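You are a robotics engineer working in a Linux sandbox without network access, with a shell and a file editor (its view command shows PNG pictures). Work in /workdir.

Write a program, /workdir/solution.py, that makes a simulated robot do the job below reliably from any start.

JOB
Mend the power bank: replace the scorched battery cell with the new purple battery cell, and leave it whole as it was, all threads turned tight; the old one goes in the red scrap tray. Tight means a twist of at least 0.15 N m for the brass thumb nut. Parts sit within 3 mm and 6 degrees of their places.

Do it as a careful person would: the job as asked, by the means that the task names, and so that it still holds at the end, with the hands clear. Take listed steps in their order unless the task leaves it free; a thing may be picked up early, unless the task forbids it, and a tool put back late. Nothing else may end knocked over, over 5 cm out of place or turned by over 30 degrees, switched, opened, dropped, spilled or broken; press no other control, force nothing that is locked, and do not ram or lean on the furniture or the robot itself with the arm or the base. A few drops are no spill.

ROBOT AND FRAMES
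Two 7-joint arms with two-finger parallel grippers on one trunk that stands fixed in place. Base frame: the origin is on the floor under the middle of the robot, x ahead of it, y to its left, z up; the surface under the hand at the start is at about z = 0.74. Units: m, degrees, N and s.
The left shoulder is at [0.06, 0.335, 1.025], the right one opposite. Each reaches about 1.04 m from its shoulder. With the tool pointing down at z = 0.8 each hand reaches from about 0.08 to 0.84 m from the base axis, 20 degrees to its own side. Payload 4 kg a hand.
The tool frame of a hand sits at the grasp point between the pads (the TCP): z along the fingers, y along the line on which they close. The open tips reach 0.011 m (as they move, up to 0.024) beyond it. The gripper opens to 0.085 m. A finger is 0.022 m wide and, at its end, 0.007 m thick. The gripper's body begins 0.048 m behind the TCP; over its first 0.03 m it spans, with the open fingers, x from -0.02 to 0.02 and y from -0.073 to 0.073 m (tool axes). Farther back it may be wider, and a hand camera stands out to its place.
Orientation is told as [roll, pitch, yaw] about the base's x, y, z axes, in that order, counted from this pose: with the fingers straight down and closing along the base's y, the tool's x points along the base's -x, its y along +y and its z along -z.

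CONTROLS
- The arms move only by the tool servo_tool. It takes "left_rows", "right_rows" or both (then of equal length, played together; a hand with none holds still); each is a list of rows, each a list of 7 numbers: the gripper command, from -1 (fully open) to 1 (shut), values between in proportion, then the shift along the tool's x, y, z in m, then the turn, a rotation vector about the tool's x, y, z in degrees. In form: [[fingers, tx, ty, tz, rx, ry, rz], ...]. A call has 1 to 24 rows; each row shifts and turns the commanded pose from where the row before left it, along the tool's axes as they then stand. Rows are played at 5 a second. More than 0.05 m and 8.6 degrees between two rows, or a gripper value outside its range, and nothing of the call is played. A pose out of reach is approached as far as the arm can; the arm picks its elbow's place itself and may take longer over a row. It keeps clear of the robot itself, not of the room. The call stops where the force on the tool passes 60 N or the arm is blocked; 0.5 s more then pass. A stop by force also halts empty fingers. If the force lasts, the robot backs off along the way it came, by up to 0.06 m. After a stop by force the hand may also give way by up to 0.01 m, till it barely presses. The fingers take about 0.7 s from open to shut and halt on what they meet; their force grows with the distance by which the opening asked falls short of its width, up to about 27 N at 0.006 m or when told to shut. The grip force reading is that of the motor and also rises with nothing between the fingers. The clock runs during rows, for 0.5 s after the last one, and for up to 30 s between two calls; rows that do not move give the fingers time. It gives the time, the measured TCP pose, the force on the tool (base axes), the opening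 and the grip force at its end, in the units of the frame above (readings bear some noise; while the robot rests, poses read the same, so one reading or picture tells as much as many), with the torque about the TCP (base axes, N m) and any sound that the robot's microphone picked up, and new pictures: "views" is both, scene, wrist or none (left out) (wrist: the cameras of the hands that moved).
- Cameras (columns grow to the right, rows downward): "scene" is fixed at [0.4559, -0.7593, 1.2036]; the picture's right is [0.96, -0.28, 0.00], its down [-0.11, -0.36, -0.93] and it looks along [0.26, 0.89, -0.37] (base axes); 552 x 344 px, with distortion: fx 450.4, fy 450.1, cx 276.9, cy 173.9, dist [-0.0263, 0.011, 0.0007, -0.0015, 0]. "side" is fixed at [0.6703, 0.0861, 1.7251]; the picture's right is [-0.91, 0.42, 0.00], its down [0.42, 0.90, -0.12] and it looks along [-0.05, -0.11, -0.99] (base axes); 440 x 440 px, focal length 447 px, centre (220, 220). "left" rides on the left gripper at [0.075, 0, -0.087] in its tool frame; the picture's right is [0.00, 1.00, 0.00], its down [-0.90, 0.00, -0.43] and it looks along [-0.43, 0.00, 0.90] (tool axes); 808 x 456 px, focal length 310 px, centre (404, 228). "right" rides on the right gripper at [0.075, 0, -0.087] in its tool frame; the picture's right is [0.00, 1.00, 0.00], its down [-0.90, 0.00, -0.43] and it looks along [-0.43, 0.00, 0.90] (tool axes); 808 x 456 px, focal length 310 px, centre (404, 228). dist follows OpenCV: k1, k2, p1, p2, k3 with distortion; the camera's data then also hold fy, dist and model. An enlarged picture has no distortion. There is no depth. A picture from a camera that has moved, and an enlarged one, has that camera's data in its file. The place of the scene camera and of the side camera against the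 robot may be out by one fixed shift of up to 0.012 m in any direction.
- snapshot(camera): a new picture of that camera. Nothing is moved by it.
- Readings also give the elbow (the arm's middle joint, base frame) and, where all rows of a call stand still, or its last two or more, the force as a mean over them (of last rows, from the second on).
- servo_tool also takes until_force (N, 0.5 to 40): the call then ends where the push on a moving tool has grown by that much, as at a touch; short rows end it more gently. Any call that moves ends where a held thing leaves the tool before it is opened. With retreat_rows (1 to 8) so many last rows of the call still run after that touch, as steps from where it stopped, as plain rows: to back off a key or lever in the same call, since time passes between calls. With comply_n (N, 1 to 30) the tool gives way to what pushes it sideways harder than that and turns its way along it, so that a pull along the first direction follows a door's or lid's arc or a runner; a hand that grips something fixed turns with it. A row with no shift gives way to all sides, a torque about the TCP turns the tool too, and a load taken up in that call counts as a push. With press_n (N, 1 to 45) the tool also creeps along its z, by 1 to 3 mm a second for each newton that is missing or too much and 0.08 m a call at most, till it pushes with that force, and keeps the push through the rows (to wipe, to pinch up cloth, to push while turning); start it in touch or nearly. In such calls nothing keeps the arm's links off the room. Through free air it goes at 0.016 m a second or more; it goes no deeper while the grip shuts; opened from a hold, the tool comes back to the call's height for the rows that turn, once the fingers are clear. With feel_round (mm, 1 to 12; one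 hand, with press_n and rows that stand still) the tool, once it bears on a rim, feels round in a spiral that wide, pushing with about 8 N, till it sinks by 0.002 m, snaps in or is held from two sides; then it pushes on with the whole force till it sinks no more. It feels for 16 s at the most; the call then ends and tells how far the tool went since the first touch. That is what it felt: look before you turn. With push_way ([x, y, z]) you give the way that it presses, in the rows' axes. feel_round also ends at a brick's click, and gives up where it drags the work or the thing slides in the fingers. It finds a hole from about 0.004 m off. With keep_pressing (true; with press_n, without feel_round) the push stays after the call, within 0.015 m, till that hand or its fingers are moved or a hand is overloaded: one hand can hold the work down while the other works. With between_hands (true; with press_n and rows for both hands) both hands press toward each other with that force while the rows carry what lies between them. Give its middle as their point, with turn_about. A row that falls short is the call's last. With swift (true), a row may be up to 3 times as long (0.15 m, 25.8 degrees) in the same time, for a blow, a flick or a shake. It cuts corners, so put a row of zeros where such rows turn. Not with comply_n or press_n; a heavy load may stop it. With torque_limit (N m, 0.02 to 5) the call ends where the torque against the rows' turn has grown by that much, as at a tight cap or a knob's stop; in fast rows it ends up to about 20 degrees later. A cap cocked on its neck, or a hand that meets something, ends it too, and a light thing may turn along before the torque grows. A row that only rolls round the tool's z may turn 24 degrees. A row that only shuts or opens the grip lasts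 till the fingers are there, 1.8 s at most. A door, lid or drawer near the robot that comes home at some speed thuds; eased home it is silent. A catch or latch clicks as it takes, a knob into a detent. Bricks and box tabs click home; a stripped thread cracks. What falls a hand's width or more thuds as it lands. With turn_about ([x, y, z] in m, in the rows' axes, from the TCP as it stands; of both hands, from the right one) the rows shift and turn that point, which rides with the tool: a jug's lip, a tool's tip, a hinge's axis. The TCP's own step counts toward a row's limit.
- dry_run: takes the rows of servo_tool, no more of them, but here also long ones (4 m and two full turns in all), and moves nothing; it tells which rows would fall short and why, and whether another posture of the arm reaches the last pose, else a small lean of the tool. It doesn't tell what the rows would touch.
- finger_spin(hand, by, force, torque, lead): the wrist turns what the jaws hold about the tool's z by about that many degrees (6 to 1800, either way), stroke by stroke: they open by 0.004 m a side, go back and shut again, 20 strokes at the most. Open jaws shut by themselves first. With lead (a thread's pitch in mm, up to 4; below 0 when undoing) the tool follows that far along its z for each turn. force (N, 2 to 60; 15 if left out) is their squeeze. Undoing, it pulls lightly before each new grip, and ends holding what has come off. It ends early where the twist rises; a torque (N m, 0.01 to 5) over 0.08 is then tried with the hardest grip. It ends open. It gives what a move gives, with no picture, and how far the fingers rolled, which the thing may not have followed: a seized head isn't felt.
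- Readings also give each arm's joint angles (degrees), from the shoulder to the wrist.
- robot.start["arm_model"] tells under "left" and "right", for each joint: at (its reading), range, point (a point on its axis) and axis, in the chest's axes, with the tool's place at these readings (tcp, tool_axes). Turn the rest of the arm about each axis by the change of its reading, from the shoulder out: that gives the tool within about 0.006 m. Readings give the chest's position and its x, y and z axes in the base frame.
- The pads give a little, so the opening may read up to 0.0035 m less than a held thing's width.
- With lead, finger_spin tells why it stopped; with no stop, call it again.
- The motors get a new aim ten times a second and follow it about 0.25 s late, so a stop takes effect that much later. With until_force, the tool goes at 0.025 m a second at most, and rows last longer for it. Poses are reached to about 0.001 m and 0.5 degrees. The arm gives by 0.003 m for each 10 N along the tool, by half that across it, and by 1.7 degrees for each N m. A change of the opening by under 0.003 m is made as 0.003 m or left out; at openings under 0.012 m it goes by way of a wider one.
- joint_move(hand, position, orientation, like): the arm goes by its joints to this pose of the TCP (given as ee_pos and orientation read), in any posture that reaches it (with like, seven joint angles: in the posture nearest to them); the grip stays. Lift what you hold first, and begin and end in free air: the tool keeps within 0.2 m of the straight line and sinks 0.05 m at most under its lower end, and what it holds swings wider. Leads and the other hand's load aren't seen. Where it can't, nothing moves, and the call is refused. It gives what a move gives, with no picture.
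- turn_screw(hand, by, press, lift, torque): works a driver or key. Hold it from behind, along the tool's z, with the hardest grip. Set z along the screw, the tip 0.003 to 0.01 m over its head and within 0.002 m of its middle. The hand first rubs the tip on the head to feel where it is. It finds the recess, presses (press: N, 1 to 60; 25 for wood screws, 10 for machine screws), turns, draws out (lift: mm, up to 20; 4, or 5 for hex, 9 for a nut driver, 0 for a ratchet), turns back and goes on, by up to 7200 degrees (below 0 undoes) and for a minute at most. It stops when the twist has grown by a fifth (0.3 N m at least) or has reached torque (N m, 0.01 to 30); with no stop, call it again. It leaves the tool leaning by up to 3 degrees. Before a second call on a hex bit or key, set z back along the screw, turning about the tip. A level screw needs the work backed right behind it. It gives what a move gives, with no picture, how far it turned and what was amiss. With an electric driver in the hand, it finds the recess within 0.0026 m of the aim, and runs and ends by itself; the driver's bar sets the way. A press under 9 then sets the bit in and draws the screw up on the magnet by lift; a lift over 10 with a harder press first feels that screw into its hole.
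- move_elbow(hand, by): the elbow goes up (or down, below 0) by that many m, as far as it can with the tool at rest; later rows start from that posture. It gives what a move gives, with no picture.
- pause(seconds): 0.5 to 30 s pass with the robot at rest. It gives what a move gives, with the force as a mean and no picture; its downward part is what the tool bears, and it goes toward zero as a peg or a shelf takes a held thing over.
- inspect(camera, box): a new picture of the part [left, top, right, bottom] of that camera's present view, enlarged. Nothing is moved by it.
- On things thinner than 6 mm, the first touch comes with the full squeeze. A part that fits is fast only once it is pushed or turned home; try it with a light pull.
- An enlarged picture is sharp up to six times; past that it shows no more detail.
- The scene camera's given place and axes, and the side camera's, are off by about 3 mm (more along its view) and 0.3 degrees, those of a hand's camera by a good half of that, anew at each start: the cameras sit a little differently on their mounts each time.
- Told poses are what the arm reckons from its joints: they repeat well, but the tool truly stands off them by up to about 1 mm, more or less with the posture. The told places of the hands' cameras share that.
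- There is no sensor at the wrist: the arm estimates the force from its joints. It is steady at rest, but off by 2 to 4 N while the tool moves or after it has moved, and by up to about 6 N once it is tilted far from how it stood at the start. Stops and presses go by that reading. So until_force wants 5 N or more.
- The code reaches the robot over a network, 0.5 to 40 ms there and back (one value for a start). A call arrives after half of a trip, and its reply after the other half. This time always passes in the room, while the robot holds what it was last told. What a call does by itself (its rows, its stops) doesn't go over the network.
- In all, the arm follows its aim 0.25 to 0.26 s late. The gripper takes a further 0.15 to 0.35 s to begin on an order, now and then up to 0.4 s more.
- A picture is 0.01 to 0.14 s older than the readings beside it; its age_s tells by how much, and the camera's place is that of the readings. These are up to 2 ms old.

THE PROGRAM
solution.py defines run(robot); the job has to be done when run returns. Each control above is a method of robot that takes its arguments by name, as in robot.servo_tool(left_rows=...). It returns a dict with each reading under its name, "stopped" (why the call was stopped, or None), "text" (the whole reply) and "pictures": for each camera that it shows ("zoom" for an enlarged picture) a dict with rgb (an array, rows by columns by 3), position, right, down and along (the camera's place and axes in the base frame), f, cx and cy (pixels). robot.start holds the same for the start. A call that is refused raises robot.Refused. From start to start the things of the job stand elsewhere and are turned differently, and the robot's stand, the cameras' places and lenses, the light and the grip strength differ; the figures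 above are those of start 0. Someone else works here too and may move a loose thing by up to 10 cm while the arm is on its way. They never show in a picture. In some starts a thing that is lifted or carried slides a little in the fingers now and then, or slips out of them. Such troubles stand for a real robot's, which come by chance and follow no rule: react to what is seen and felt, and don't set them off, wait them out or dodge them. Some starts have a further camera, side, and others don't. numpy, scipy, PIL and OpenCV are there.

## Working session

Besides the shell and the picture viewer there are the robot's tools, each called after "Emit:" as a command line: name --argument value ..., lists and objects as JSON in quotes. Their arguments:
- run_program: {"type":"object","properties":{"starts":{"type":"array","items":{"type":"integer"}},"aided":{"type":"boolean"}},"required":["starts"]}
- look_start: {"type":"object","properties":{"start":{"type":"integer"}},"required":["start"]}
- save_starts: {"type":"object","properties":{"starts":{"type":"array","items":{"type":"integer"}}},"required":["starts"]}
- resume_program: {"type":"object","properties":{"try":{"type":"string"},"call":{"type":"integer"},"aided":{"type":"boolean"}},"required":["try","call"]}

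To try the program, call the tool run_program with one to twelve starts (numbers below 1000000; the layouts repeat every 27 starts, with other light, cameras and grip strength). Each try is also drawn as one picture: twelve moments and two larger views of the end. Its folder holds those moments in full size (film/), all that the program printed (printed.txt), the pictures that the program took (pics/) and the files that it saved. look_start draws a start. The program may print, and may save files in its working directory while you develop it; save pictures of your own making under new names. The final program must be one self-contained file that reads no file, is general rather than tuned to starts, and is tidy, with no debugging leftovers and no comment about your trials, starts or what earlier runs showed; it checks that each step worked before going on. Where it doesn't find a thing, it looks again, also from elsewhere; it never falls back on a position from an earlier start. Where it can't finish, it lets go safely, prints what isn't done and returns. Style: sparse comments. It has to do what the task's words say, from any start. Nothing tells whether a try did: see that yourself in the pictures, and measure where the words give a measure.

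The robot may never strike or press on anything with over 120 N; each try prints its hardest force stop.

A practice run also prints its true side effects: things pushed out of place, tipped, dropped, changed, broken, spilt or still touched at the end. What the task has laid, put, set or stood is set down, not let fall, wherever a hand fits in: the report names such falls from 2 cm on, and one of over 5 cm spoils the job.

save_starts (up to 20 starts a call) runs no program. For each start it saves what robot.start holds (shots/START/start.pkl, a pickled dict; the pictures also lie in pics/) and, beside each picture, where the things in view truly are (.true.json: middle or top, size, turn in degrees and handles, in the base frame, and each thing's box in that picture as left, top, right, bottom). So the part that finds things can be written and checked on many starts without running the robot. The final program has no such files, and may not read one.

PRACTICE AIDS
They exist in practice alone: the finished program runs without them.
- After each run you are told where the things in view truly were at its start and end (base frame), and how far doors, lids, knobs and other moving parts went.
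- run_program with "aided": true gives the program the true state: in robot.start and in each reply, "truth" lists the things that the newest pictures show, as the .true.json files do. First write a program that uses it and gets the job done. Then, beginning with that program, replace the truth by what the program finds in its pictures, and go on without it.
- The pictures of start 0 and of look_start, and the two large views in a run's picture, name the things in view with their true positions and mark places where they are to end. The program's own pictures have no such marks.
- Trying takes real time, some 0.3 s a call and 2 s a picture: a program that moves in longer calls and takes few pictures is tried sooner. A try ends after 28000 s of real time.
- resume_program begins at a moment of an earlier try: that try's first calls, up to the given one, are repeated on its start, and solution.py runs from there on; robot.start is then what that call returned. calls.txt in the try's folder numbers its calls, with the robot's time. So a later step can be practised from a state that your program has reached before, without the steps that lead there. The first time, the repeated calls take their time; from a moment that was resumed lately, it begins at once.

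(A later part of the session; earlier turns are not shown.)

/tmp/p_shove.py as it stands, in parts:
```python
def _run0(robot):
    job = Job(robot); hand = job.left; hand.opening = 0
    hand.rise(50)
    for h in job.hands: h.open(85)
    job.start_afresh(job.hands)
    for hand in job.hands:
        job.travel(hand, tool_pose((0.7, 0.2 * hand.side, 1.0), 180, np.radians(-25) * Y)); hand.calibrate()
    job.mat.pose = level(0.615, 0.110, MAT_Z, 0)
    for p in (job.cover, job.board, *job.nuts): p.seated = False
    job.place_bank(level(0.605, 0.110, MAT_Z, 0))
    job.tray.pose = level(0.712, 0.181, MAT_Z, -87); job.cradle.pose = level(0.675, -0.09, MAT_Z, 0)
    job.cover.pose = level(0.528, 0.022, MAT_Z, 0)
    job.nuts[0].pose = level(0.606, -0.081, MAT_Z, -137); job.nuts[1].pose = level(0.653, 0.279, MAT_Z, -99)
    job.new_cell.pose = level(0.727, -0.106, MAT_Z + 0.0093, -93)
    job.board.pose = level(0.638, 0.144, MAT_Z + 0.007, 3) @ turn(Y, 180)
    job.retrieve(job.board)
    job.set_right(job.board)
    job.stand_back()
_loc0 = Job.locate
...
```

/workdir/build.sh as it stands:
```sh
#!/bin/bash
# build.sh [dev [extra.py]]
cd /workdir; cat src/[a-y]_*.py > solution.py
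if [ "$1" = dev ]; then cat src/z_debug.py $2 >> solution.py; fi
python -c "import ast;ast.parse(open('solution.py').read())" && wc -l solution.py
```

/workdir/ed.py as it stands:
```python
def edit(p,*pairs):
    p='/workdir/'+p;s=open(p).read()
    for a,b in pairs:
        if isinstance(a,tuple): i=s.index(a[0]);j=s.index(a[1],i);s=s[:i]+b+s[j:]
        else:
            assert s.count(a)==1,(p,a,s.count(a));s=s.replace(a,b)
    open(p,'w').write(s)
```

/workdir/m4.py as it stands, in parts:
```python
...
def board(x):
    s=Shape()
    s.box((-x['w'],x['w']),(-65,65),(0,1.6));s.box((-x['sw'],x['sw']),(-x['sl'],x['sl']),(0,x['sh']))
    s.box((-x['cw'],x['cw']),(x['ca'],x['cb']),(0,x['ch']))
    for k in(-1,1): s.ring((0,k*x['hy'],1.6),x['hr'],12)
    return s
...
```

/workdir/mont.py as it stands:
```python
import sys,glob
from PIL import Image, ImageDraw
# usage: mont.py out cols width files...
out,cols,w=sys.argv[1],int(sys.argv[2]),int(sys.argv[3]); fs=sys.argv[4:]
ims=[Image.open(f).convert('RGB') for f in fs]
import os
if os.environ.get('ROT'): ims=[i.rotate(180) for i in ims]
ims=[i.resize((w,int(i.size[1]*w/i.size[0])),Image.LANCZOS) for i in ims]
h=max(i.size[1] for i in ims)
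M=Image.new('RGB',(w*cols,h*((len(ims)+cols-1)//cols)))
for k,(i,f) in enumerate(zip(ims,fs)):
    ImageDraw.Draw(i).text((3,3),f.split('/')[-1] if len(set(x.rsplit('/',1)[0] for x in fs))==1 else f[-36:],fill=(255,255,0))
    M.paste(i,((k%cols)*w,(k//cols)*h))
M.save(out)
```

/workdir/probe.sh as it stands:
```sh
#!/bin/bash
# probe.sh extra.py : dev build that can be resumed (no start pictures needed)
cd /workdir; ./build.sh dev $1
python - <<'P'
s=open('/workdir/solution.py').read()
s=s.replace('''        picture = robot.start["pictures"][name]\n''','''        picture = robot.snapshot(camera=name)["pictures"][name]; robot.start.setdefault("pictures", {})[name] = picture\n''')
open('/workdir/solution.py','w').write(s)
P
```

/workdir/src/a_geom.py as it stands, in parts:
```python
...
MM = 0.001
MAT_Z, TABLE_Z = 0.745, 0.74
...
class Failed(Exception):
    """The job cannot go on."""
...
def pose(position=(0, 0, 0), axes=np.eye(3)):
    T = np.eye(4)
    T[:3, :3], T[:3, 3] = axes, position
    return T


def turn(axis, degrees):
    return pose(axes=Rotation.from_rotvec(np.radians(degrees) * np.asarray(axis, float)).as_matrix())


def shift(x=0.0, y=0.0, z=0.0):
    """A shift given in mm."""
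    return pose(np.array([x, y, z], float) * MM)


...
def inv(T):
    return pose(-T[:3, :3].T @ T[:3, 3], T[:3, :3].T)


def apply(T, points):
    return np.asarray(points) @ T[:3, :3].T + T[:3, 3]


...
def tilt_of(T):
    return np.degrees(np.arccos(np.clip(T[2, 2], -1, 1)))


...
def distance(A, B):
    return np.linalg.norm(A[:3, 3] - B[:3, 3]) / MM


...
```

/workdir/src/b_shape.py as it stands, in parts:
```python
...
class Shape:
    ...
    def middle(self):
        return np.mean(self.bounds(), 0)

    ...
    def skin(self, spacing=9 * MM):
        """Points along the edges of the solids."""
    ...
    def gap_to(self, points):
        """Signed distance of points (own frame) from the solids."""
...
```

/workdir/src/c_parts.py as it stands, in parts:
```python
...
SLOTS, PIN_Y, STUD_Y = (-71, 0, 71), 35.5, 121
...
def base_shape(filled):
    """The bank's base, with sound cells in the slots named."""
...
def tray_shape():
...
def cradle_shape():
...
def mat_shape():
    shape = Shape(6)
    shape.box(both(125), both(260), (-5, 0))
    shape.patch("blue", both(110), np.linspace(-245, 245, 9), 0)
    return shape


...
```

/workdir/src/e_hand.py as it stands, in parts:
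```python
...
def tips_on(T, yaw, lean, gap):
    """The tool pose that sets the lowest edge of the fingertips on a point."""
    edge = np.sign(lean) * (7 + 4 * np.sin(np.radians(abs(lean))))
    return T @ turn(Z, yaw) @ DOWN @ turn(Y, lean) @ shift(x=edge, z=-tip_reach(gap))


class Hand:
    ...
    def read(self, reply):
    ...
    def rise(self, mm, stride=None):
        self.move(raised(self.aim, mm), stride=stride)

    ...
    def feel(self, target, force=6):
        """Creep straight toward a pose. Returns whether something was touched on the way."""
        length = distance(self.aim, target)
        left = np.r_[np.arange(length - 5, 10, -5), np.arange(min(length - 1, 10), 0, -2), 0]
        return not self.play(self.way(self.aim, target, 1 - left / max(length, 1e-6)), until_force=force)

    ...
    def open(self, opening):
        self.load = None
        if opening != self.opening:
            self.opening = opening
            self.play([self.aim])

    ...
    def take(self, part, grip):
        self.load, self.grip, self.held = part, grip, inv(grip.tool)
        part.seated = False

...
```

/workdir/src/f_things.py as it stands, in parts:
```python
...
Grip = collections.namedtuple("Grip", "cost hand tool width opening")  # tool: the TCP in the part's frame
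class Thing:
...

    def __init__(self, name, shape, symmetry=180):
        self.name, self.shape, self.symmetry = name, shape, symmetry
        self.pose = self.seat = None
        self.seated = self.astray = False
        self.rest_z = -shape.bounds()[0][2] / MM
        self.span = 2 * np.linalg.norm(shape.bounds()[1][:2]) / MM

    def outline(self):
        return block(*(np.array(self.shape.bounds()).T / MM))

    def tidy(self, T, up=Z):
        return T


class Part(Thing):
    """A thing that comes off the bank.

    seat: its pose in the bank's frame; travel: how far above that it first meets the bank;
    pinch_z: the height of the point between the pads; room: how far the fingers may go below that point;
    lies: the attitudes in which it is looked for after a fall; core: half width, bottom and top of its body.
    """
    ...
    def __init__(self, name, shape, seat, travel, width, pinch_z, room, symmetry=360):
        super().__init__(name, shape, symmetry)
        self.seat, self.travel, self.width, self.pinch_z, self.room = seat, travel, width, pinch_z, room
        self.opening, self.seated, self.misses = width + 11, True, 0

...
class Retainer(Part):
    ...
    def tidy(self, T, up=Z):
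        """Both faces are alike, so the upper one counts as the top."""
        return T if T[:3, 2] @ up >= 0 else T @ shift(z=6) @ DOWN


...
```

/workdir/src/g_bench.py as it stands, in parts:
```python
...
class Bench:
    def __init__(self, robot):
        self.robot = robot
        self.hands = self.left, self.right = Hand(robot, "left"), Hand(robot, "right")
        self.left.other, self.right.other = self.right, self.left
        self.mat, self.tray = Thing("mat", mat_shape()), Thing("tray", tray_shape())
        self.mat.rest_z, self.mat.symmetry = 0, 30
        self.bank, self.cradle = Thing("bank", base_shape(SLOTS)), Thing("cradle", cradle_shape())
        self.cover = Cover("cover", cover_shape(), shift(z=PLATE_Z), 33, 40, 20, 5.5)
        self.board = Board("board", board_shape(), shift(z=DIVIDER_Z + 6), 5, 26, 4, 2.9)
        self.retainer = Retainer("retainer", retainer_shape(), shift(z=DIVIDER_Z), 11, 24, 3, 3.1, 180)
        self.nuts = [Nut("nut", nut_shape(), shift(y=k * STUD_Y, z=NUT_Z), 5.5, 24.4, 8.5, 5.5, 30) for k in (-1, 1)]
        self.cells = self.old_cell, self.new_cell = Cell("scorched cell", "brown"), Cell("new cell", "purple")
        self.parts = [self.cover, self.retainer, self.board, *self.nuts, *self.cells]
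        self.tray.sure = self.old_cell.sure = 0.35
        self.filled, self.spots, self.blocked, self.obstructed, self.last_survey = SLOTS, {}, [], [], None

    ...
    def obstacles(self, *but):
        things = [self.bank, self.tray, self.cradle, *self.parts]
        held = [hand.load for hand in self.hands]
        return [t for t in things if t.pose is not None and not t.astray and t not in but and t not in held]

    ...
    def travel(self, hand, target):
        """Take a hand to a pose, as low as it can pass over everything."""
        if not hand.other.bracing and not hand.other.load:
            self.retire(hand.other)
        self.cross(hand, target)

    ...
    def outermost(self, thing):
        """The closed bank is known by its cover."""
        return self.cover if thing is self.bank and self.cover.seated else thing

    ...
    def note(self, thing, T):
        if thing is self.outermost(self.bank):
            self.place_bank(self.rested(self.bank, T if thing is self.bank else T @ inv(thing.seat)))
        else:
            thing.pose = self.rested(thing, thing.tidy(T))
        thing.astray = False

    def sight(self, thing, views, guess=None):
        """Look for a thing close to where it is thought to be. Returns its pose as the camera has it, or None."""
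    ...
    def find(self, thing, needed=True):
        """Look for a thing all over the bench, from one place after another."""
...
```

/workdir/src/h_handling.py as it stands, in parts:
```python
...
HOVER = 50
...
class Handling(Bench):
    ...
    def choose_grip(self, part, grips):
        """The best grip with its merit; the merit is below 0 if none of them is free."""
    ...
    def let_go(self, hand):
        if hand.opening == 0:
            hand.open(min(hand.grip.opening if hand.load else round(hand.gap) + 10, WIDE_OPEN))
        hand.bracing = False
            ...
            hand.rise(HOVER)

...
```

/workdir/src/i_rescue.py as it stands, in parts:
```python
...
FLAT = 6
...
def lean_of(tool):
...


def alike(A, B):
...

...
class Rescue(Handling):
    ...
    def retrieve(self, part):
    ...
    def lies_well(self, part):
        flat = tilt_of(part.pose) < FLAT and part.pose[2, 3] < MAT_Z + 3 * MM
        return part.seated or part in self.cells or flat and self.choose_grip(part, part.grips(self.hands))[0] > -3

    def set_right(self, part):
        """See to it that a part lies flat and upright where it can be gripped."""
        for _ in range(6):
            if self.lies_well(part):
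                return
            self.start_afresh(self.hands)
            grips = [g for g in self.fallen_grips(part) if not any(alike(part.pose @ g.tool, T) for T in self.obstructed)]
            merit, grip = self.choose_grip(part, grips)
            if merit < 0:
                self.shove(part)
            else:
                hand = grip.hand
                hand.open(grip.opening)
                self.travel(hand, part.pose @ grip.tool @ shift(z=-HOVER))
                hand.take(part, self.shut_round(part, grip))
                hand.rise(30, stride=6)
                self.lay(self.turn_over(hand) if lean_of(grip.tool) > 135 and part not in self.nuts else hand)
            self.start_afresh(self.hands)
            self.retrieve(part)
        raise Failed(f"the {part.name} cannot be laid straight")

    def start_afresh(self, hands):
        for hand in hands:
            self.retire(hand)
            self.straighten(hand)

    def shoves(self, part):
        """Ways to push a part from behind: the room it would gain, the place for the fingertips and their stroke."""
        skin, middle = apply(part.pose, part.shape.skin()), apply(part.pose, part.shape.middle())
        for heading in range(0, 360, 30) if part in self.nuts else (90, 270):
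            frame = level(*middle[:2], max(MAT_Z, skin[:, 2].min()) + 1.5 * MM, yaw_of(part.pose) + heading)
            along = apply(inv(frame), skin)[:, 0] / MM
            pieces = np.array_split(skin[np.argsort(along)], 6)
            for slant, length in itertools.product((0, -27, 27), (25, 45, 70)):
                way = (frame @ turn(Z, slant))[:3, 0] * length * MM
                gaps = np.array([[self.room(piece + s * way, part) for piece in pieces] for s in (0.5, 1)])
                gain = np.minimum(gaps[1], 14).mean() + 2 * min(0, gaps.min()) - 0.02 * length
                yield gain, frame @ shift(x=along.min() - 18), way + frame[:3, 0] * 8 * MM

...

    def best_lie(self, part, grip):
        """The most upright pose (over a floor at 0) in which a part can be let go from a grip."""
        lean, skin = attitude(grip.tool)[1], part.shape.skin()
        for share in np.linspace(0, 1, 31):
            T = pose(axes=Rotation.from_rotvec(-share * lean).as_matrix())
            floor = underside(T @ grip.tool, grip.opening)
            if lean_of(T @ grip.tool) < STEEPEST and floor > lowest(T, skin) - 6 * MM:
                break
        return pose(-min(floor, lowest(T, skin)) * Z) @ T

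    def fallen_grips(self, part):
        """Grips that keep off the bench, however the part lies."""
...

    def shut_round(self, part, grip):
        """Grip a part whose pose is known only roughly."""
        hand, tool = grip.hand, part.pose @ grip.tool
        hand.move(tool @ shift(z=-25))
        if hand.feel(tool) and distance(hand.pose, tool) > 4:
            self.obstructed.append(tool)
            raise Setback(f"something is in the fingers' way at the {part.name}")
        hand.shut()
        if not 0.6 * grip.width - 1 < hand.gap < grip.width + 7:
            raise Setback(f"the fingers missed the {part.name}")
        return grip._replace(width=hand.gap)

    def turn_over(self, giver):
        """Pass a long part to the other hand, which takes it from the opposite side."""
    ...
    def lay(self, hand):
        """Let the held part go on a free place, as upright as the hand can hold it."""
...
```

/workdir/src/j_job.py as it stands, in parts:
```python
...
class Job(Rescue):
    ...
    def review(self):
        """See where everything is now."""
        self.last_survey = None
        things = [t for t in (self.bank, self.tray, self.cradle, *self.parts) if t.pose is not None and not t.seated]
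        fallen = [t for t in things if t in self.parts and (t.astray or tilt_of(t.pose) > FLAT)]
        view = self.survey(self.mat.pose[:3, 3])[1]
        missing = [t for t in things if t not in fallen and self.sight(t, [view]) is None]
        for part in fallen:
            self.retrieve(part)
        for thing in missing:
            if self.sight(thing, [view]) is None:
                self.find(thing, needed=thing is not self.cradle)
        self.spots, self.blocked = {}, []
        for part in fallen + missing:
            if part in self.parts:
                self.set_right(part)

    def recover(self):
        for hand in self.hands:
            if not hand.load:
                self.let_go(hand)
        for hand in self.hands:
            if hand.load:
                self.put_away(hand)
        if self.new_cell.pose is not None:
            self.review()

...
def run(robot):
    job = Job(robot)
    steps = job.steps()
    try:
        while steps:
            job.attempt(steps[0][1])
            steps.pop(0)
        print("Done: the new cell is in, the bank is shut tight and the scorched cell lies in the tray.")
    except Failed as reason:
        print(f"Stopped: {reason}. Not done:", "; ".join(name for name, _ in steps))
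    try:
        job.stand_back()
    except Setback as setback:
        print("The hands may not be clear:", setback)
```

```bash
cd /workdir && grep -nE 'LOCATED|>> (shove|lay|turn_over|shut_round|find|locate)|!! |   grip ' runs/035_start312/log.txt | cut -c1-170 | head -50; grep -A8 '>> shove' runs/035_start312/log.txt | cut -c1-170 | head -64
```

```text
20:[  12  501.5] >> locate board
26:[  21  526.3] LOCATED board True [  32.88   33.87    7.52 -179.7     0.92 -177.1 ] tilt 179
32:[  24  540.3]    grip -14.8 left [ -4.58 -34.02 -20.73 -12.     0.   -90.  ] 41
33:[  24  540.3] >> shove board
43:[  33  558.6] >> locate board
49:[  42  582.5] LOCATED board True [  32.34   50.76    7.22 -179.4    -0.02 -172.98] tilt 179
54:[  45  596.1]    grip -16.4 left [ -4.69 -34.04 -21.26  12.    -0.    90.  ] 41
55:[  45  596.1] >> shove board
65:[  54  614.0] >> locate board
79:[  79  705.2] LOCATED board False [  37.63   72.77    7.22 -179.4    -0.02 -172.98] tilt 179
80:[  79  705.2] >> find board
219:[ 164 1077.9] !! find the board is nowhere to be seen
220:[ 164 1077.9] !! set_right the board is nowhere to be seen
[  24  540.3] >> shove board
[  25  542.5]    L servo_ 1  [439.8 399.8 979.8] [0.2, 0.0, -179.9] F [0.9, 1.2, 1.4] gap 0.0 q7 8.4    
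[  26  545.7]    L servo_ 12  [641.9  60.8 820.2] [0.0, 0.1, -177.3] F [0.0, 1.4, 0.3] gap 0.0 q7 -30.6    
[  27  549.0]    L servo_ 14 {'until_force': 6} [642.2  61.3 770.3] [0.1, 0.1, -177.3] F [0.1, 1.3, 0.4] gap 0.0 q7 -30.7    
[  28  551.5]    L servo_ 10 {'until_force': 10} [652.5  91.5 771.6] [0.2, 0.1, -177.2] F [0.9, -4.2, -0.2] gap 0.0 q7 -27.9    
[  29  552.6]    L servo_ 3  [651.2  89.6 770.6] [0.0, 0.1, -177.3] F [0.5, -1.1, 0.6] gap 0.0 q7 -28.2    
[  30  554.0]    L servo_ 4  [651.5  88.6 821.3] [-0.2, 0.0, -177.2] F [0.8, 1.5, 1.4] gap 0.0 q7 -28.1    
[  31  557.1]    L servo_ 12  [439.7 400.6 980.1] [-0.1, 0.1, -179.9] F [-0.7, -0.6, 0.3] gap 0.0 q7 8.1    
[  32  557.9]    L joint_ 0  [440.  400.3 979.9] [-0.1, 0.0, -179.9] F [-0.5, -0.6, 0.2] gap 0.0 q7 8.0    
--
[  45  596.1] >> shove board
[  46  598.2]    L servo_ 1  [440.2 400.3 979.7] [0.1, 0.0, -180.0] F [0.5, -0.5, 1.0] gap 0.0 q7 8.4    
[  47  601.3]    L servo_ 12  [647.5  78.4 820.5] [-0.1, 0.0, -172.8] F [1.3, 0.8, 1.1] gap 0.0 q7 -33.0    
[  48  604.6]    L servo_ 14 {'until_force': 6} [647.2  78.5 770.9] [0.0, 0.0, -172.8] F [0.9, 0.7, 0.5] gap 0.0 q7 -33.1    
[  49  607.2]    L servo_ 10 {'until_force': 10} [655.1 109.6 770.8] [0.1, 0.0, -172.7] F [0.7, -2.5, -0.5] gap 0.0 q7 -31.0    
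[  50  608.3]    L servo_ 3  [654.1 107.1 770.7] [0.0, 0.0, -172.8] F [0.9, 1.1, 0.1] gap 0.0 q7 -31.3    
[  51  609.6]    L servo_ 4  [654.2 106.6 820.6] [0.0, 0.0, -172.8] F [0.5, 2.6, -0.6] gap 0.0 q7 -31.0    
[  52  612.5]    L servo_ 11  [438.6 400.2 980.5] [0.0, -0.2, -179.8] F [1.1, -1.2, 1.0] gap 0.0 q7 8.1    
[  53  613.3]    L joint_ 0  [439.1 399.9 980.3] [0.0, -0.2, -179.8] F [1.0, -1.2, 0.8] gap 0.0 q7 8.0    
```

```bash
cd /workdir && ls runs/035_start312/pics | grep -v json | head -30; sed -n 43,80p runs/035_start312/log.txt | cut -c1-170
```

```text
227_left.png
228_right.png
235_zoom.png
238_zoom.png
241_left.png
244_zoom.png
246_zoom.png
248_zoom.png
264_left.png
266_zoom.png
268_zoom.png
271_zoom.png
287_left.png
289_zoom.png
291_zoom.png
293_zoom.png
296_left.png
298_zoom.png
300_zoom.png
302_zoom.png
304_left.png
307_zoom.png
309_zoom.png
311_zoom.png
313_left.png
315_left.png
316_zoom.png
318_left.png
319_zoom.png
320_zoom.png
[  33  558.6] >> locate board
[  34  560.9]    L servo_ 9  [605.1 177.8 980.5] [3.4, 11.6, -179.6] F [-1.3, 1.7, 0.5] gap 0.0 q7 -20.3    
[  35  562.6]    L servo_ 1  [604.6 178.1 981.1] [3.5, 11.7, -179.6] F [0.7, 0.7, 1.0] gap 85.3 q7 -20.3    
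[  37  578.5]    L servo_ 5  [512.9 169.9 889.6] [4.1, 11.5, -179.9] F [0.0, 0.6, 2.3] gap 85.3 q7 -26.0    
[  39  580.4]    L servo_ 6  [641.2 273.5 888.7] [1.3, 11.8, 179.9] F [0.2, -0.1, 0.5] gap 85.3 q7 -11.0    
[  41  582.5]    L servo_ 7  [644.   62.  889.4] [5.3, 10.9, -179.5] F [1.1, 1.0, 1.1] gap 85.3 q7 -29.6    
[  42  582.5] LOCATED board True [  32.34   50.76    7.22 -179.4    -0.02 -172.98] tilt 179
[  43  594.7]    L servo_ 11  [439.6 399.6 979.6] [0.2, 0.1, -179.9] F [0.1, -0.1, 0.0] gap 85.3 q7 8.4    
[  44  595.4]    L joint_ 0  [440.1 400.4 979.8] [0.1, 0.0, -180.0] F [0.1, -0.5, 0.9] gap 85.3 q7 8.4    
[  45  596.1]    R joint_ 0  [ 439.8 -400.5  980.2] [-0.2, 0.1, -179.7] F [0.5, -0.4, 1.2] gap 85.3 q7 9.2    
[  45  596.1] >> choose_grip board
[  45  596.1]    grip -16.4 left [ -4.69 -34.04 -21.26  12.    -0.    90.  ] 41
[  45  596.1] >> shove board
[  46  598.2]    L servo_ 1  [440.2 400.3 979.7] [0.1, 0.0, -180.0] F [0.5, -0.5, 1.0] gap 0.0 q7 8.4    
[  47  601.3]    L servo_ 12  [647.5  78.4 820.5] [-0.1, 0.0, -172.8] F [1.3, 0.8, 1.1] gap 0.0 q7 -33.0    
[  48  604.6]    L servo_ 14 {'until_force': 6} [647.2  78.5 770.9] [0.0, 0.0, -172.8] F [0.9, 0.7, 0.5] gap 0.0 q7 -33.1    
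[  49  607.2]    L servo_ 10 {'until_force': 10} [655.1 109.6 770.8] [0.1, 0.0, -172.7] F [0.7, -2.5, -0.5] gap 0.0 q7 -31.0    
[  50  608.3]    L servo_ 3  [654.1 107.1 770.7] [0.0, 0.0, -172.8] F [0.9, 1.1, 0.1] gap 0.0 q7 -31.3    
[  51  609.6]    L servo_ 4  [654.2 106.6 820.6] [0.0, 0.0, -172.8] F [0.5, 2.6, -0.6] gap 0.0 q7 -31.0    
[  52  612.5]    L servo_ 11  [438.6 400.2 980.5] [0.0, -0.2, -179.8] F [1.1, -1.2, 1.0] gap 0.0 q7 8.1    
[  53  613.3]    L joint_ 0  [439.1 399.9 980.3] [0.0, -0.2, -179.8] F [1.0, -1.2, 0.8] gap 0.0 q7 8.0    
[  54  614.0]    R joint_ 0  [ 439.8 -400.5  980.2] [-0.2, 0.1, -179.7] F [0.4, -0.9, 0.3] gap 85.3 q7 9.2    
[  54  614.0] >> locate board
[  55  616.9]    L servo_ 8  [602.9 194.7 980.4] [3.0, 11.8, -179.8] F [1.1, 0.2, 0.2] gap 0.0 q7 -18.7    
[  56  618.5]    L servo_ 1  [602.8 194.9 981.4] [3.0, 11.9, -179.8] F [0.4, -0.3, 1.7] gap 85.3 q7 -18.6    
[  58  635.3]    L servo_ 5  [512.5 186.6 888.2] [3.7, 11.7, -179.7] F [0.9, 0.2, 0.5] gap 85.3 q7 -24.4    
[  60  637.1]    L servo_ 6  [640.8 289.2 888.4] [1.1, 12.0, 179.7] F [-0.6, 0.0, 0.7] gap 85.3 q7 -10.0    
[  62  639.2]    L servo_ 7  [642.5  78.2 889.2] [4.7, 11.3, -179.8] F [-0.2, 1.7, 0.3] gap 85.3 q7 -28.3    
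[  64  650.7]    L servo_ 8  [652.6 295.3 980.7] [0.9, 12.1, 179.7] F [1.1, 0.6, 0.0] gap 85.3 q7 -7.8    
[  66  667.6]    L servo_ 6  [660.5 186.2 888.9] [2.5, 11.8, -180.0] F [1.1, 1.6, 1.1] gap 85.3 q7 -19.2    
[  68  670.2]    L servo_ 6  [790.5 289.5 890.6] [0.8, 12.2, 179.9] F [0.3, 1.7, 0.6] gap 85.3 q7 -6.0    
[  70  672.2]    L servo_ 7  [781.5  80.5 885.9] [5.1, 15.2, -179.6] F [0.4, 1.1, 1.8] gap 85.3 q7 -21.3    
[  72  684.2]    L servo_ 6  [654.6  90.3 979.8] [4.5, 11.5, -179.6] F [0.5, 0.4, 1.6] gap 85.3 q7 -26.2    
[  74  700.7]    L servo_ 5  [669.5 121.2 888.5] [3.9, 11.5, -179.7] F [1.1, 0.4, 1.1] gap 85.3 q7 -23.9    
[  76  702.5]    L servo_ 6  [797.8 225.9 887.9] [1.9, 11.9, -179.9] F [0.2, -0.4, 1.2] gap 85.3 q7 -10.3    
[  78  705.2]    L servo_ 7  [781.9  20.9 882.3] [8.0, 18.7, -178.8] F [-0.6, 0.9, 1.0] gap 85.3 q7 -25.6    
[  79  705.2] LOCATED board False [  37.63   72.77    7.22 -179.4    -0.02 -172.98] tilt 179
[  79  705.2] >> find board
```

```bash
cd /workdir && P=runs/035_start312/pics; python mont.py /tmp/m.png 2 760 $P/264_left.png $P/268_zoom.png $P/287_left.png $P/291_zoom.png
```

```text
(no output)
```

View /tmp/m.png

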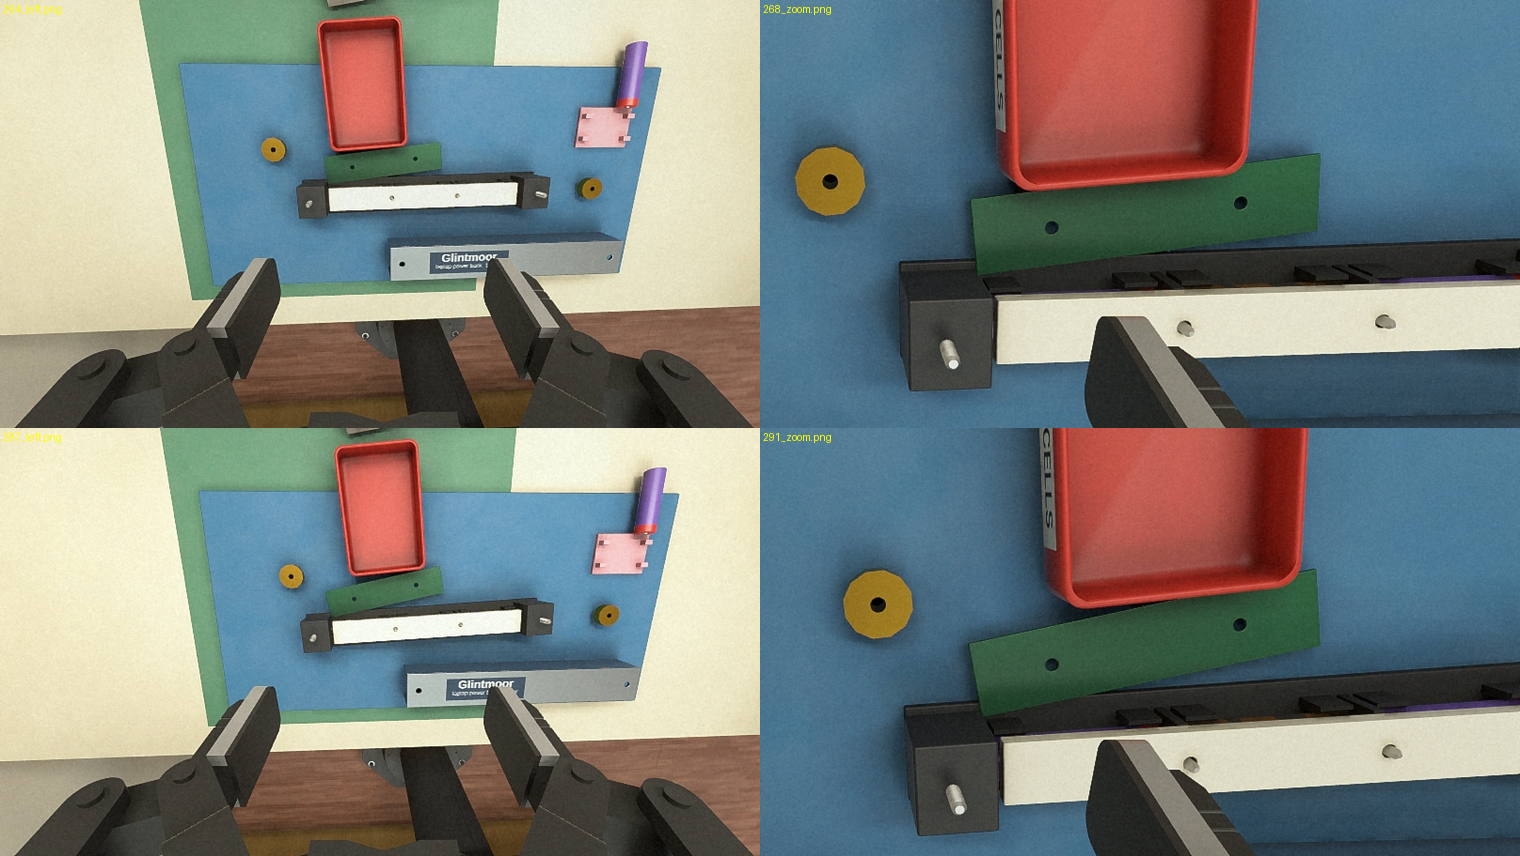

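```bash
cd /workdir; sed -n 27,54p src/c_parts.py; cat > /tmp/e.py <<'E'
from ed import edit
edit('src/i_rescue.py',
 (("    def set_right(self, part):", "    def start_afresh("), '''    def set_right(self, part):
        """One move toward having a part lie flat and upright where it can be gripped."""
        self.start_afresh(self.hands)
        grips = [g for g in self.fallen_grips(part) if not any(alike(part.pose @ g.tool, T) for T in self.obstructed)]
        merit, grip = self.choose_grip(part, grips)
        if merit < 0:
            self.make_room(part)
        else:
            hand = grip.hand
            hand.take(part, self.reach_for(part, grip))
            hand.rise(30, stride=6)
            self.lay(self.turn_over(hand) if lean_of(grip.tool) > 135 and part not in self.nuts else hand)
        self.start_afresh(self.hands)

'''),
 (("    def shoves(self, part):", "    def best_lie("), '''    def make_room(self, part):
        """Slide the closest thing a little way off from a part that lies against it."""
        def gap(thing, way=np.zeros(3)):
            return thing.outline().gap_to(apply(inv(thing.pose) @ pose(-way) @ part.pose, part.shape.skin())).min() / MM

        for thing in sorted((t for t in self.obstacles(part) if not t.seated and gap(t) < 14), key=gap):
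            merit, grip = self.choose_grip(thing, [g._replace(cost=g.cost + distance(thing.pose @ g.tool, part.pose) / 50)
                                                   for g in thing.grips(self.hands)])
            if merit > 0:
                way = max(((thing.pose @ turn(Z, a))[:3, 0] * 18 * MM for a in range(0, 360, 45)),
                          key=lambda way: gap(thing, way))
                self.reach_for(thing, grip)
                grip.hand.feel(pose(way) @ grip.hand.aim, 20)
                self.note(self.outermost(thing), pose(way) @ self.outermost(thing).pose)
                self.let_go(grip.hand)
                part.astray, self.obstructed = True, []
                return
        raise Failed(f"there is no room for the fingers at the {part.name}")

'''),
 ('''    def shut_round(self, part, grip):''', '''    def reach_for(self, thing, grip):
        grip.hand.open(grip.opening)
        self.travel(grip.hand, thing.pose @ grip.tool @ shift(z=-HOVER))
        return self.shut_round(thing, grip)

    def shut_round(self, part, grip):'''))
edit('src/f_things.py',
 ('''    def __init__(self, name, shape, symmetry=180):
        self.name, self.shape, self.symmetry = name, shape, symmetry
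''', '''    def __init__(self, name, shape, symmetry=180, handles=()):
        self.name, self.shape, self.symmetry, self.handles = name, shape, symmetry, handles
'''),
 ('''    def tidy(self, T, up=Z):
        return T


class Part''', '''    def tidy(self, T, up=Z):
        return T

    def grips(self, hands):
        """Grips for sliding the thing along. A handle is the fingertips' place, their yaw and the width there."""
        return [Grip(0, hand, turn(Z, end) @ tips_on(shift(*place), yaw + way, 0, width), width, width + 14)
                for hand in hands for place, yaw, width in self.handles for end in (0, 180) for way in (0, 180)]


class Part'''))
edit('src/g_bench.py',
 ('''        self.mat, self.tray = Thing("mat", mat_shape()), Thing("tray", tray_shape())
''', '''        self.mat, self.cradle = Thing("mat", mat_shape()), Thing("cradle", cradle_shape())
'''),
 ('''        self.bank, self.cradle = Thing("bank", base_shape(SLOTS)), Thing("cradle", cradle_shape())
''', '''        self.tray = Thing("tray", tray_shape(), handles=[((37.5, 0, 15), 90, 1), ((0, 57.5, 15), 0, 1)])
        self.bank = Thing("bank", base_shape(SLOTS), handles=[((0, STUD_Y, 21), 90, 38)])
'''))
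edit('src/j_job.py',
 ('''        self.spots, self.blocked = {}, []
        for part in fallen + missing:
            if part in self.parts:
                self.set_right(part)
''', '''        self.spots, self.blocked = {}, []

    def put_in_order(self):
        for _ in range(9):
            self.review()
            awry = [part for part in self.parts if not self.lies_well(part)]
            if not awry:
                return
            self.set_right(max(awry, key=lambda part: apply(part.pose, part.shape.middle())[2]))
        raise Failed(f"the {awry[0].name} cannot be laid straight")
'''),
 ('''        if self.new_cell.pose is not None:
            self.review()''', '''        if self.new_cell.pose is not None:
            self.put_in_order()'''),
 ('''        for part in fallen:
            self.retrieve(part)
        for thing in missing:
            if self.sight(thing, [view]) is None:
                self.find(thing, needed=thing is not self.cradle)
''', '''        for thing in sorted(fallen + missing, key=lambda t: t is not self.bank):
            if thing in fallen:
                self.retrieve(thing)
            elif self.sight(thing, [view]) is None:
                self.find(thing, needed=thing is not self.cradle)
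'''))
edit('src/i_rescue.py', ('''        flat = tilt_of(part.pose) < FLAT and part.pose[2, 3] < MAT_Z + 3 * MM
        return part.seated or part in self.cells or flat and self.choose_grip(part, part.grips(self.hands))[0] > -3
''', '''        if part.seated or part in self.cells:
            return True
        flat = tilt_of(part.pose) < FLAT and part.pose[2, 3] < MAT_Z + 3 * MM
        return flat and self.choose_grip(part, part.grips(self.hands))[0] > -3
'''))
edit('src/z_debug.py', ('"shove"', '"make_room"'))
s=open('/tmp/p_shove.py').read()
s=s.replace("""    job.retrieve(job.board)
    job.set_right(job.board)
""","""    job.board.astray = True
    job.put_in_order()
""")
open('/tmp/p_shove.py','w').write(s)
E
python /tmp/e.py; ./probe.sh /tmp/p_shove.py; sed -n '/def review/,/def recover/p' src/j_job.py; sed -n 1,75p src/b_shape.py
```

```text
def base_shape(filled):
    """The bank's base, with sound cells in the slots named."""
    shape = Shape(1.5)
    shape.box(both(20.07), both(134), (0, PLATE_Z - 0.8), 4)
    for k in (-1, 1):
        shape.box(both(16.87), (k * 105.15, k * 133.8), (0, 35.4), 2)
        shape.box(both(12.93), (k * PIN_Y - 1.9, k * PIN_Y + 1.9), (0, DIVIDER_Z))
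        shape.ring((0, k * PIN_Y, 33.75), 0.88, 8)
        shape.rod((0, k * STUD_Y, 38.5), (0, k * STUD_Y, 46), 2.5, 6)
        shape.solid(both(1.7), (k * STUD_Y - 1.7, k * STUD_Y + 1.7), (0, 49))
        shape.solid(both(0.7), (k * PIN_Y - 0.7, k * PIN_Y + 0.7), (0, 33.75))
        shape.patch("dark", both(9), (k * 111, k * 128), 35.4)
    for slot in SLOTS:
        for i, j in itertools.product((-1, 1), repeat=2):
            shape.box((i * 9.33, i * 11.32), (slot + j * 19.1, slot + j * 31.33), (0, 15.6), 3)
            corner = np.array([MARK_X + i * 0.9, slot - MARK_Y + j * 0.9, MARK_Z])
            shape.line(corner, corner + 2.3 * i * X, size=1.6)
            shape.line(corner, corner + 2.3 * j * Y, size=1.6)
        shape.rect((MARK_X - 0.9, MARK_X + 0.9), (slot + MARK_Y - 3.2, slot + MARK_Y + 3.2), MARK_Z)
        if slot in filled:
            shape.rod((0, slot - 28, CELL_Z), (0, slot + 29, CELL_Z), CELL_RADIUS + 0.1, 24)
            for y, end in ((-31.35, -1), (-24.2, 0), (31.95, 1)):
                shape.hoop((0, slot + y, CELL_Z), CELL_RADIUS + 0.1, end)
            shape.solid(both(8.8), (slot - 31, slot + 31), (0, CELL_Z + 2))
            shape.solid(both(6.4), (slot - 31, slot + 31), (0, CELL_Z + 6.4))
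    return shape


2225 solution.py
    def review(self):
        """See where everything is now."""
        self.last_survey = None
        things = [t for t in (self.bank, self.tray, self.cradle, *self.parts) if t.pose is not None and not t.seated]
        fallen = [t for t in things if t in self.parts and (t.astray or tilt_of(t.pose) > FLAT)]
        view = self.survey(self.mat.pose[:3, 3])[1]
        missing = [t for t in things if t not in fallen and self.sight(t, [view]) is None]
        for thing in sorted(fallen + missing, key=lambda t: t is not self.bank):
            if thing in fallen:
                self.retrieve(thing)
            elif self.sight(thing, [view]) is None:
                self.find(thing, needed=thing is not self.cradle)
        self.spots, self.blocked = {}, []

    def put_in_order(self):
        for _ in range(9):
            self.review()
            awry = [part for part in self.parts if not self.lies_well(part)]
            if not awry:
                return
            self.set_right(max(awry, key=lambda part: apply(part.pose, part.shape.middle())[2]))
        raise Failed(f"the {awry[0].name} cannot be laid straight")

    def recover(self):


# ---------------------------------------------------------------- shapes

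class Shape:
    """Edges and colours to look for, and the solid boxes that take up room."""

    def __init__(self, spacing=2.5):
        self.spacing = spacing
        self.marks = np.zeros((0, 5, 3))  # point, tangent, normals of the two faces that meet there, size of the detail
        self.solids = np.zeros((0, 2, 3))
        self.rods, self.patches = [], []

    def _add(self, points, tangents, face=(0, 0, 0), other_face=None, size=100):
        other_face = face if other_face is None else other_face
        columns = np.broadcast_arrays(points * MM, tangents, face, other_face, size * MM)
        self.marks = np.vstack([self.marks, np.stack(columns, 1)])

    def line(self, a, b, spacing=None, **details):
        a, b = np.array(a, float), np.array(b, float)
        length = np.linalg.norm(b - a)
        n = max(2, int(length / (spacing or self.spacing)))
        self._add(a + np.outer((np.arange(n) + 1) / (n + 1), b - a), (b - a) / length, **details)

    def rect(self, xs, ys, z, spacing=None):
        size = min(np.ptp(xs), np.ptp(ys))
        for x in xs:
            self.line((x, ys[0], z), (x, ys[1], z), spacing, size=size)
        for y in ys:
            self.line((xs[0], y, z), (xs[1], y, z), min(spacing or self.spacing, 1.5), size=size)

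    def ring(self, centre, radius, n=16, face=(0, 0, 0)):
        t = np.arange(n)[:, None] * 2 * np.pi / n
        out = np.cos(t) * X + np.sin(t) * Y
        self._add(centre + radius * out, np.cross(Z, out), face, size=1.6 * radius)

    def hoop(self, centre, radius, end=0):
        """A circle round a cylinder that lies along y; end tells which way its end face looks."""
        t = np.arange(28)[:, None] * np.pi / 14
        out = np.cos(t) * X + np.sin(t) * Z
        self._add(centre + radius * out, np.cos(t) * Z - np.sin(t) * X, out, end * Y if end else out, 1.2 * radius)

    def rod(self, a, b, radius, n):
        """A cylinder, whose outline depends on the eye."""
        self.rods.append((np.linspace(a, b, n) * MM, radius * MM))

    def solid(self, xs, ys, zs):
        self.solids = np.vstack([self.solids, np.sort([xs, ys, zs]).T[None] * MM])

    def box(self, xs, ys, zs, spacing=None):
        self.solid(xs, ys, zs)
        self.rect(xs, ys, zs[1], spacing)

    def prism(self, section, ys):
        """All edges of a body along y; section lists its corners (x, z) anticlockwise."""
        corners = np.insert(np.array(section, float), 1, 0, axis=1)
        faces = np.cross(Y, np.roll(corners, -1, 0) - corners)
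        for i, corner in enumerate(corners):
            self.line(corner + ys[0] * Y, corner + ys[1] * Y, face=faces[i], other_face=faces[i - 1])
            for y, end in zip(ys, (-Y, Y)):
                self.line(corner + y * Y, corners[i - 1] + y * Y, face=faces[i - 1], other_face=end)

    def cuboid(self, xs, ys, zs):
        self.solid(xs, ys, zs)
        self.prism([(xs[0], zs[0]), (xs[1], zs[0]), (xs[1], zs[1]), (xs[0], zs[1])], ys)

    def drum(self, radius, zs, n):
        """All edges of an upright cylinder."""
        t = np.arange(n)[:, None] * 2 * np.pi / n
        out = np.cos(t) * X + np.sin(t) * Y
        for z, end in zip(zs, (-Z, Z)):
            self._add(z * Z + radius * out, np.cross(Z, out), out, end)
        self.rod((zs[0] + 1) * Z, (zs[1] - 1) * Z, radius, n // 8)

    def bore(self, y, radius, zs):
```

Emit:
resume_program --try "032_start312" --call 190 --aided true

```text
start 312: the program ran to its end; ended at 718 s after 92 calls; force stops 0; side effects: none; picture: runs/036_start312/film.png
truly, at the start (base frame, m): power bank cover middle [0.605, 0.11, 0.766], turned -90.0 degrees; purple battery cell middle [0.726, -0.106, 0.755], turned 177.0 degrees; brass thumb nut middle [0.605, 0.231, 0.79], turned -90.0 degrees; brass thumb nut middle [0.605, -0.011, 0.79], turned -90.0 degrees; red scrap tray inside top [0.71, 0.181, 0.749], turned -178.0 degrees; cell cradle middle [0.675, -0.09, 0.75], turned -90.0 degrees; power bank middle [0.605, 0.11, 0.77], turned -90.0 degrees
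truly, at the end (base frame, m): cell retainer middle [0.587, 0.111, 0.771], turned -90.0 degrees; charge board middle [0.662, 0.022, 0.748], turned 90.0 degrees; power bank cover middle [0.528, 0.022, 0.762], turned -90.0 degrees; purple battery cell middle [0.586, 0.181, 0.758], turned -89.0 degrees; purple battery cell middle [0.727, -0.106, 0.755], turned 177.0 degrees; purple battery cell middle [0.588, 0.039, 0.758], turned -89.0 degrees; brass thumb nut middle [0.653, 0.279, 0.751], turned -99.0 degrees; brass thumb nut middle [0.606, -0.081, 0.751], turned -137.0 degrees; scorched battery cell middle [0.587, 0.11, 0.758], turned -89.0 degrees; red scrap tray inside top [0.712, 0.181, 0.749], turned -177.0 degrees; power bank middle [0.587, 0.11, 0.77], turned -89.0 degrees; blue work mat middle [0.615, 0.11, 0.742], turned -90.0 degrees; red scrap tray middle [0.712, 0.181, 0.758], turned -177.0 degrees
```

```bash
cd /workdir && R=$(ls -d runs/036*); grep -nE 'LOCATED|>> (make_room|lay|turn_over|shut_round|find|locate|review)|!! |   grip |Error' $R/log.txt | cut -c1-150 | head -50; grep -A9 '>> make_room' $R/log.txt | grep -E 'servo' | cut -c1-170 | head -24
```

```text
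20:[  12  502.9] >> review
30:[  15  509.1] >> locate board
34:[  21  530.7] LOCATED board True [  34.13   34.12    7.55  179.92    1.61 -177.54] tilt 178
36:[  21  530.7]    grip 7.4 left [  0.    12.    36.82 180.     0.    90.  ] 51
38:[  21  530.7]    grip 7.4 right [ -0.     0.    26.88 180.     0.   180.  ] 35.4
40:[  21  530.7]    grip 7.4 left [  0.     0.    26.88 180.     0.    90.  ] 35.4
46:[  24  544.9]    grip -16.3 left [ -4.56 -33.99 -20.63 -12.    -0.   -90.  ] 41
47:[  24  544.9] >> make_room board
49:[  24  544.9]    grip 7.4 left [ -0.   121.    43.58 180.     0.   -90.  ] 52
52:[  26  549.9] >> shut_round bank
62:[  35  564.4] >> review
72:[  38  568.8] >> locate board
76:[  44  590.7] LOCATED board True [  51.14   33.43    6.92 -179.69    0.44 -177.92] tilt 179
78:[  44  590.7]    grip 7.4 left [  0.    12.    36.82 180.     0.    90.  ] 51
80:[  44  590.7]    grip 7.4 right [ -0.     0.    26.88 180.     0.   120.  ] 35.4
82:[  44  590.7]    grip 7.4 left [  0.     0.    26.88 180.     0.    90.  ] 35.4
88:[  47  605.1]    grip 3.6 left [  0.   -34.   -17.77   0.     0.   -90.  ] 41
91:[  49  610.6] >> shut_round board
96:[  53  617.4] >> turn_over left
103:[  59  632.0] >> shut_round board
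111:[  66  647.8] >> lay right
122:[  74  664.7] >> review
132:[  77  669.1] >> locate board
143:[  91  713.7] LOCATED board True [ 73.49 -89.21   0.     0.     0.   179.33] tilt 0
145:[  91  713.7]    grip 7.4 left [  0.    12.    36.82 180.     0.    90.  ] 51
147:[  91  713.7]    grip 6.5 left [ -0.     0.    24.87 180.     0.   180.  ] 37
149:[  91  713.7]    grip 7.4 right [ -0.     0.    26.88 180.     0.   120.  ] 35.4
151:[  91  713.7]    grip 7.4 left [  0.     0.    26.88 180.     0.    90.  ] 35.4
[  25  546.5]    L servo_ 1  [440.4 399.4 979.6] [0.2, 0.1, 179.8] F [1.4, 0.9, 0.5] gap 52.5 q7 8.5    
[  26  549.9]    L servo_ 14  [603.7 231.5 838.9] [0.0, -0.3, 90.5] F [1.1, 0.8, 0.3] gap 52.5 q7 62.5    
[  27  551.0]    L servo_ 3  [603.6 231.3 813.6] [0.0, -0.3, 90.6] F [0.8, 0.9, -0.4] gap 52.5 q7 61.7    
[  28  553.3]    L servo_ 9 {'until_force': 6} [604.1 231.8 788.5] [0.0, -0.3, 90.7] F [0.4, 1.1, 1.2] gap 52.5 q7 61.0    
[  29  555.2]    L servo_ 1  [604.1 231.8 788.5] [0.0, -0.3, 90.7] F [0.5, 0.9, 1.1] gap 34.0 q7 61.0    
[  30  557.1]    L servo_ 7 {'until_force': 20} [586.3 232.2 788.6] [0.0, -0.2, 90.8] F [1.9, 1.7, 1.0] gap 34.0 q7 59.8    
```

```bash
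cd /workdir; python - <<'E'
from ed import edit
edit('src/j_job.py', ('''    except Failed as reason:
        print(f"Stopped: {reason}. Not done:"''', '''    except Failed as reason:
        print(f"Stopped: {reason}. Not done:"'''))
E
./build.sh dev x_slip.py; timeout 500 python fake.py 3 2>&1 | tail -5; ./build.sh dev x_slip.py
```

```text
2268 solution.py
   grip nut 7.5 left cost 0.0 yaw/lean 180 [-0. -0.  0.] 35.4 0.0s
   grip nut 7.5 left cost 0.0 yaw/lean 180 [-0. -0.  0.] 35.4 0.0s
   grip cover 7.2 right cost 0.0 yaw/lean 90 [ 5. -0.  0.] 51 0.0s
   grip nut 7.4 left cost 0.0 yaw/lean 180 [-0. -0.  0.] 35.4 0.0s
   time 865 pics 73 max stretch 0.727
2268 solution.py
```

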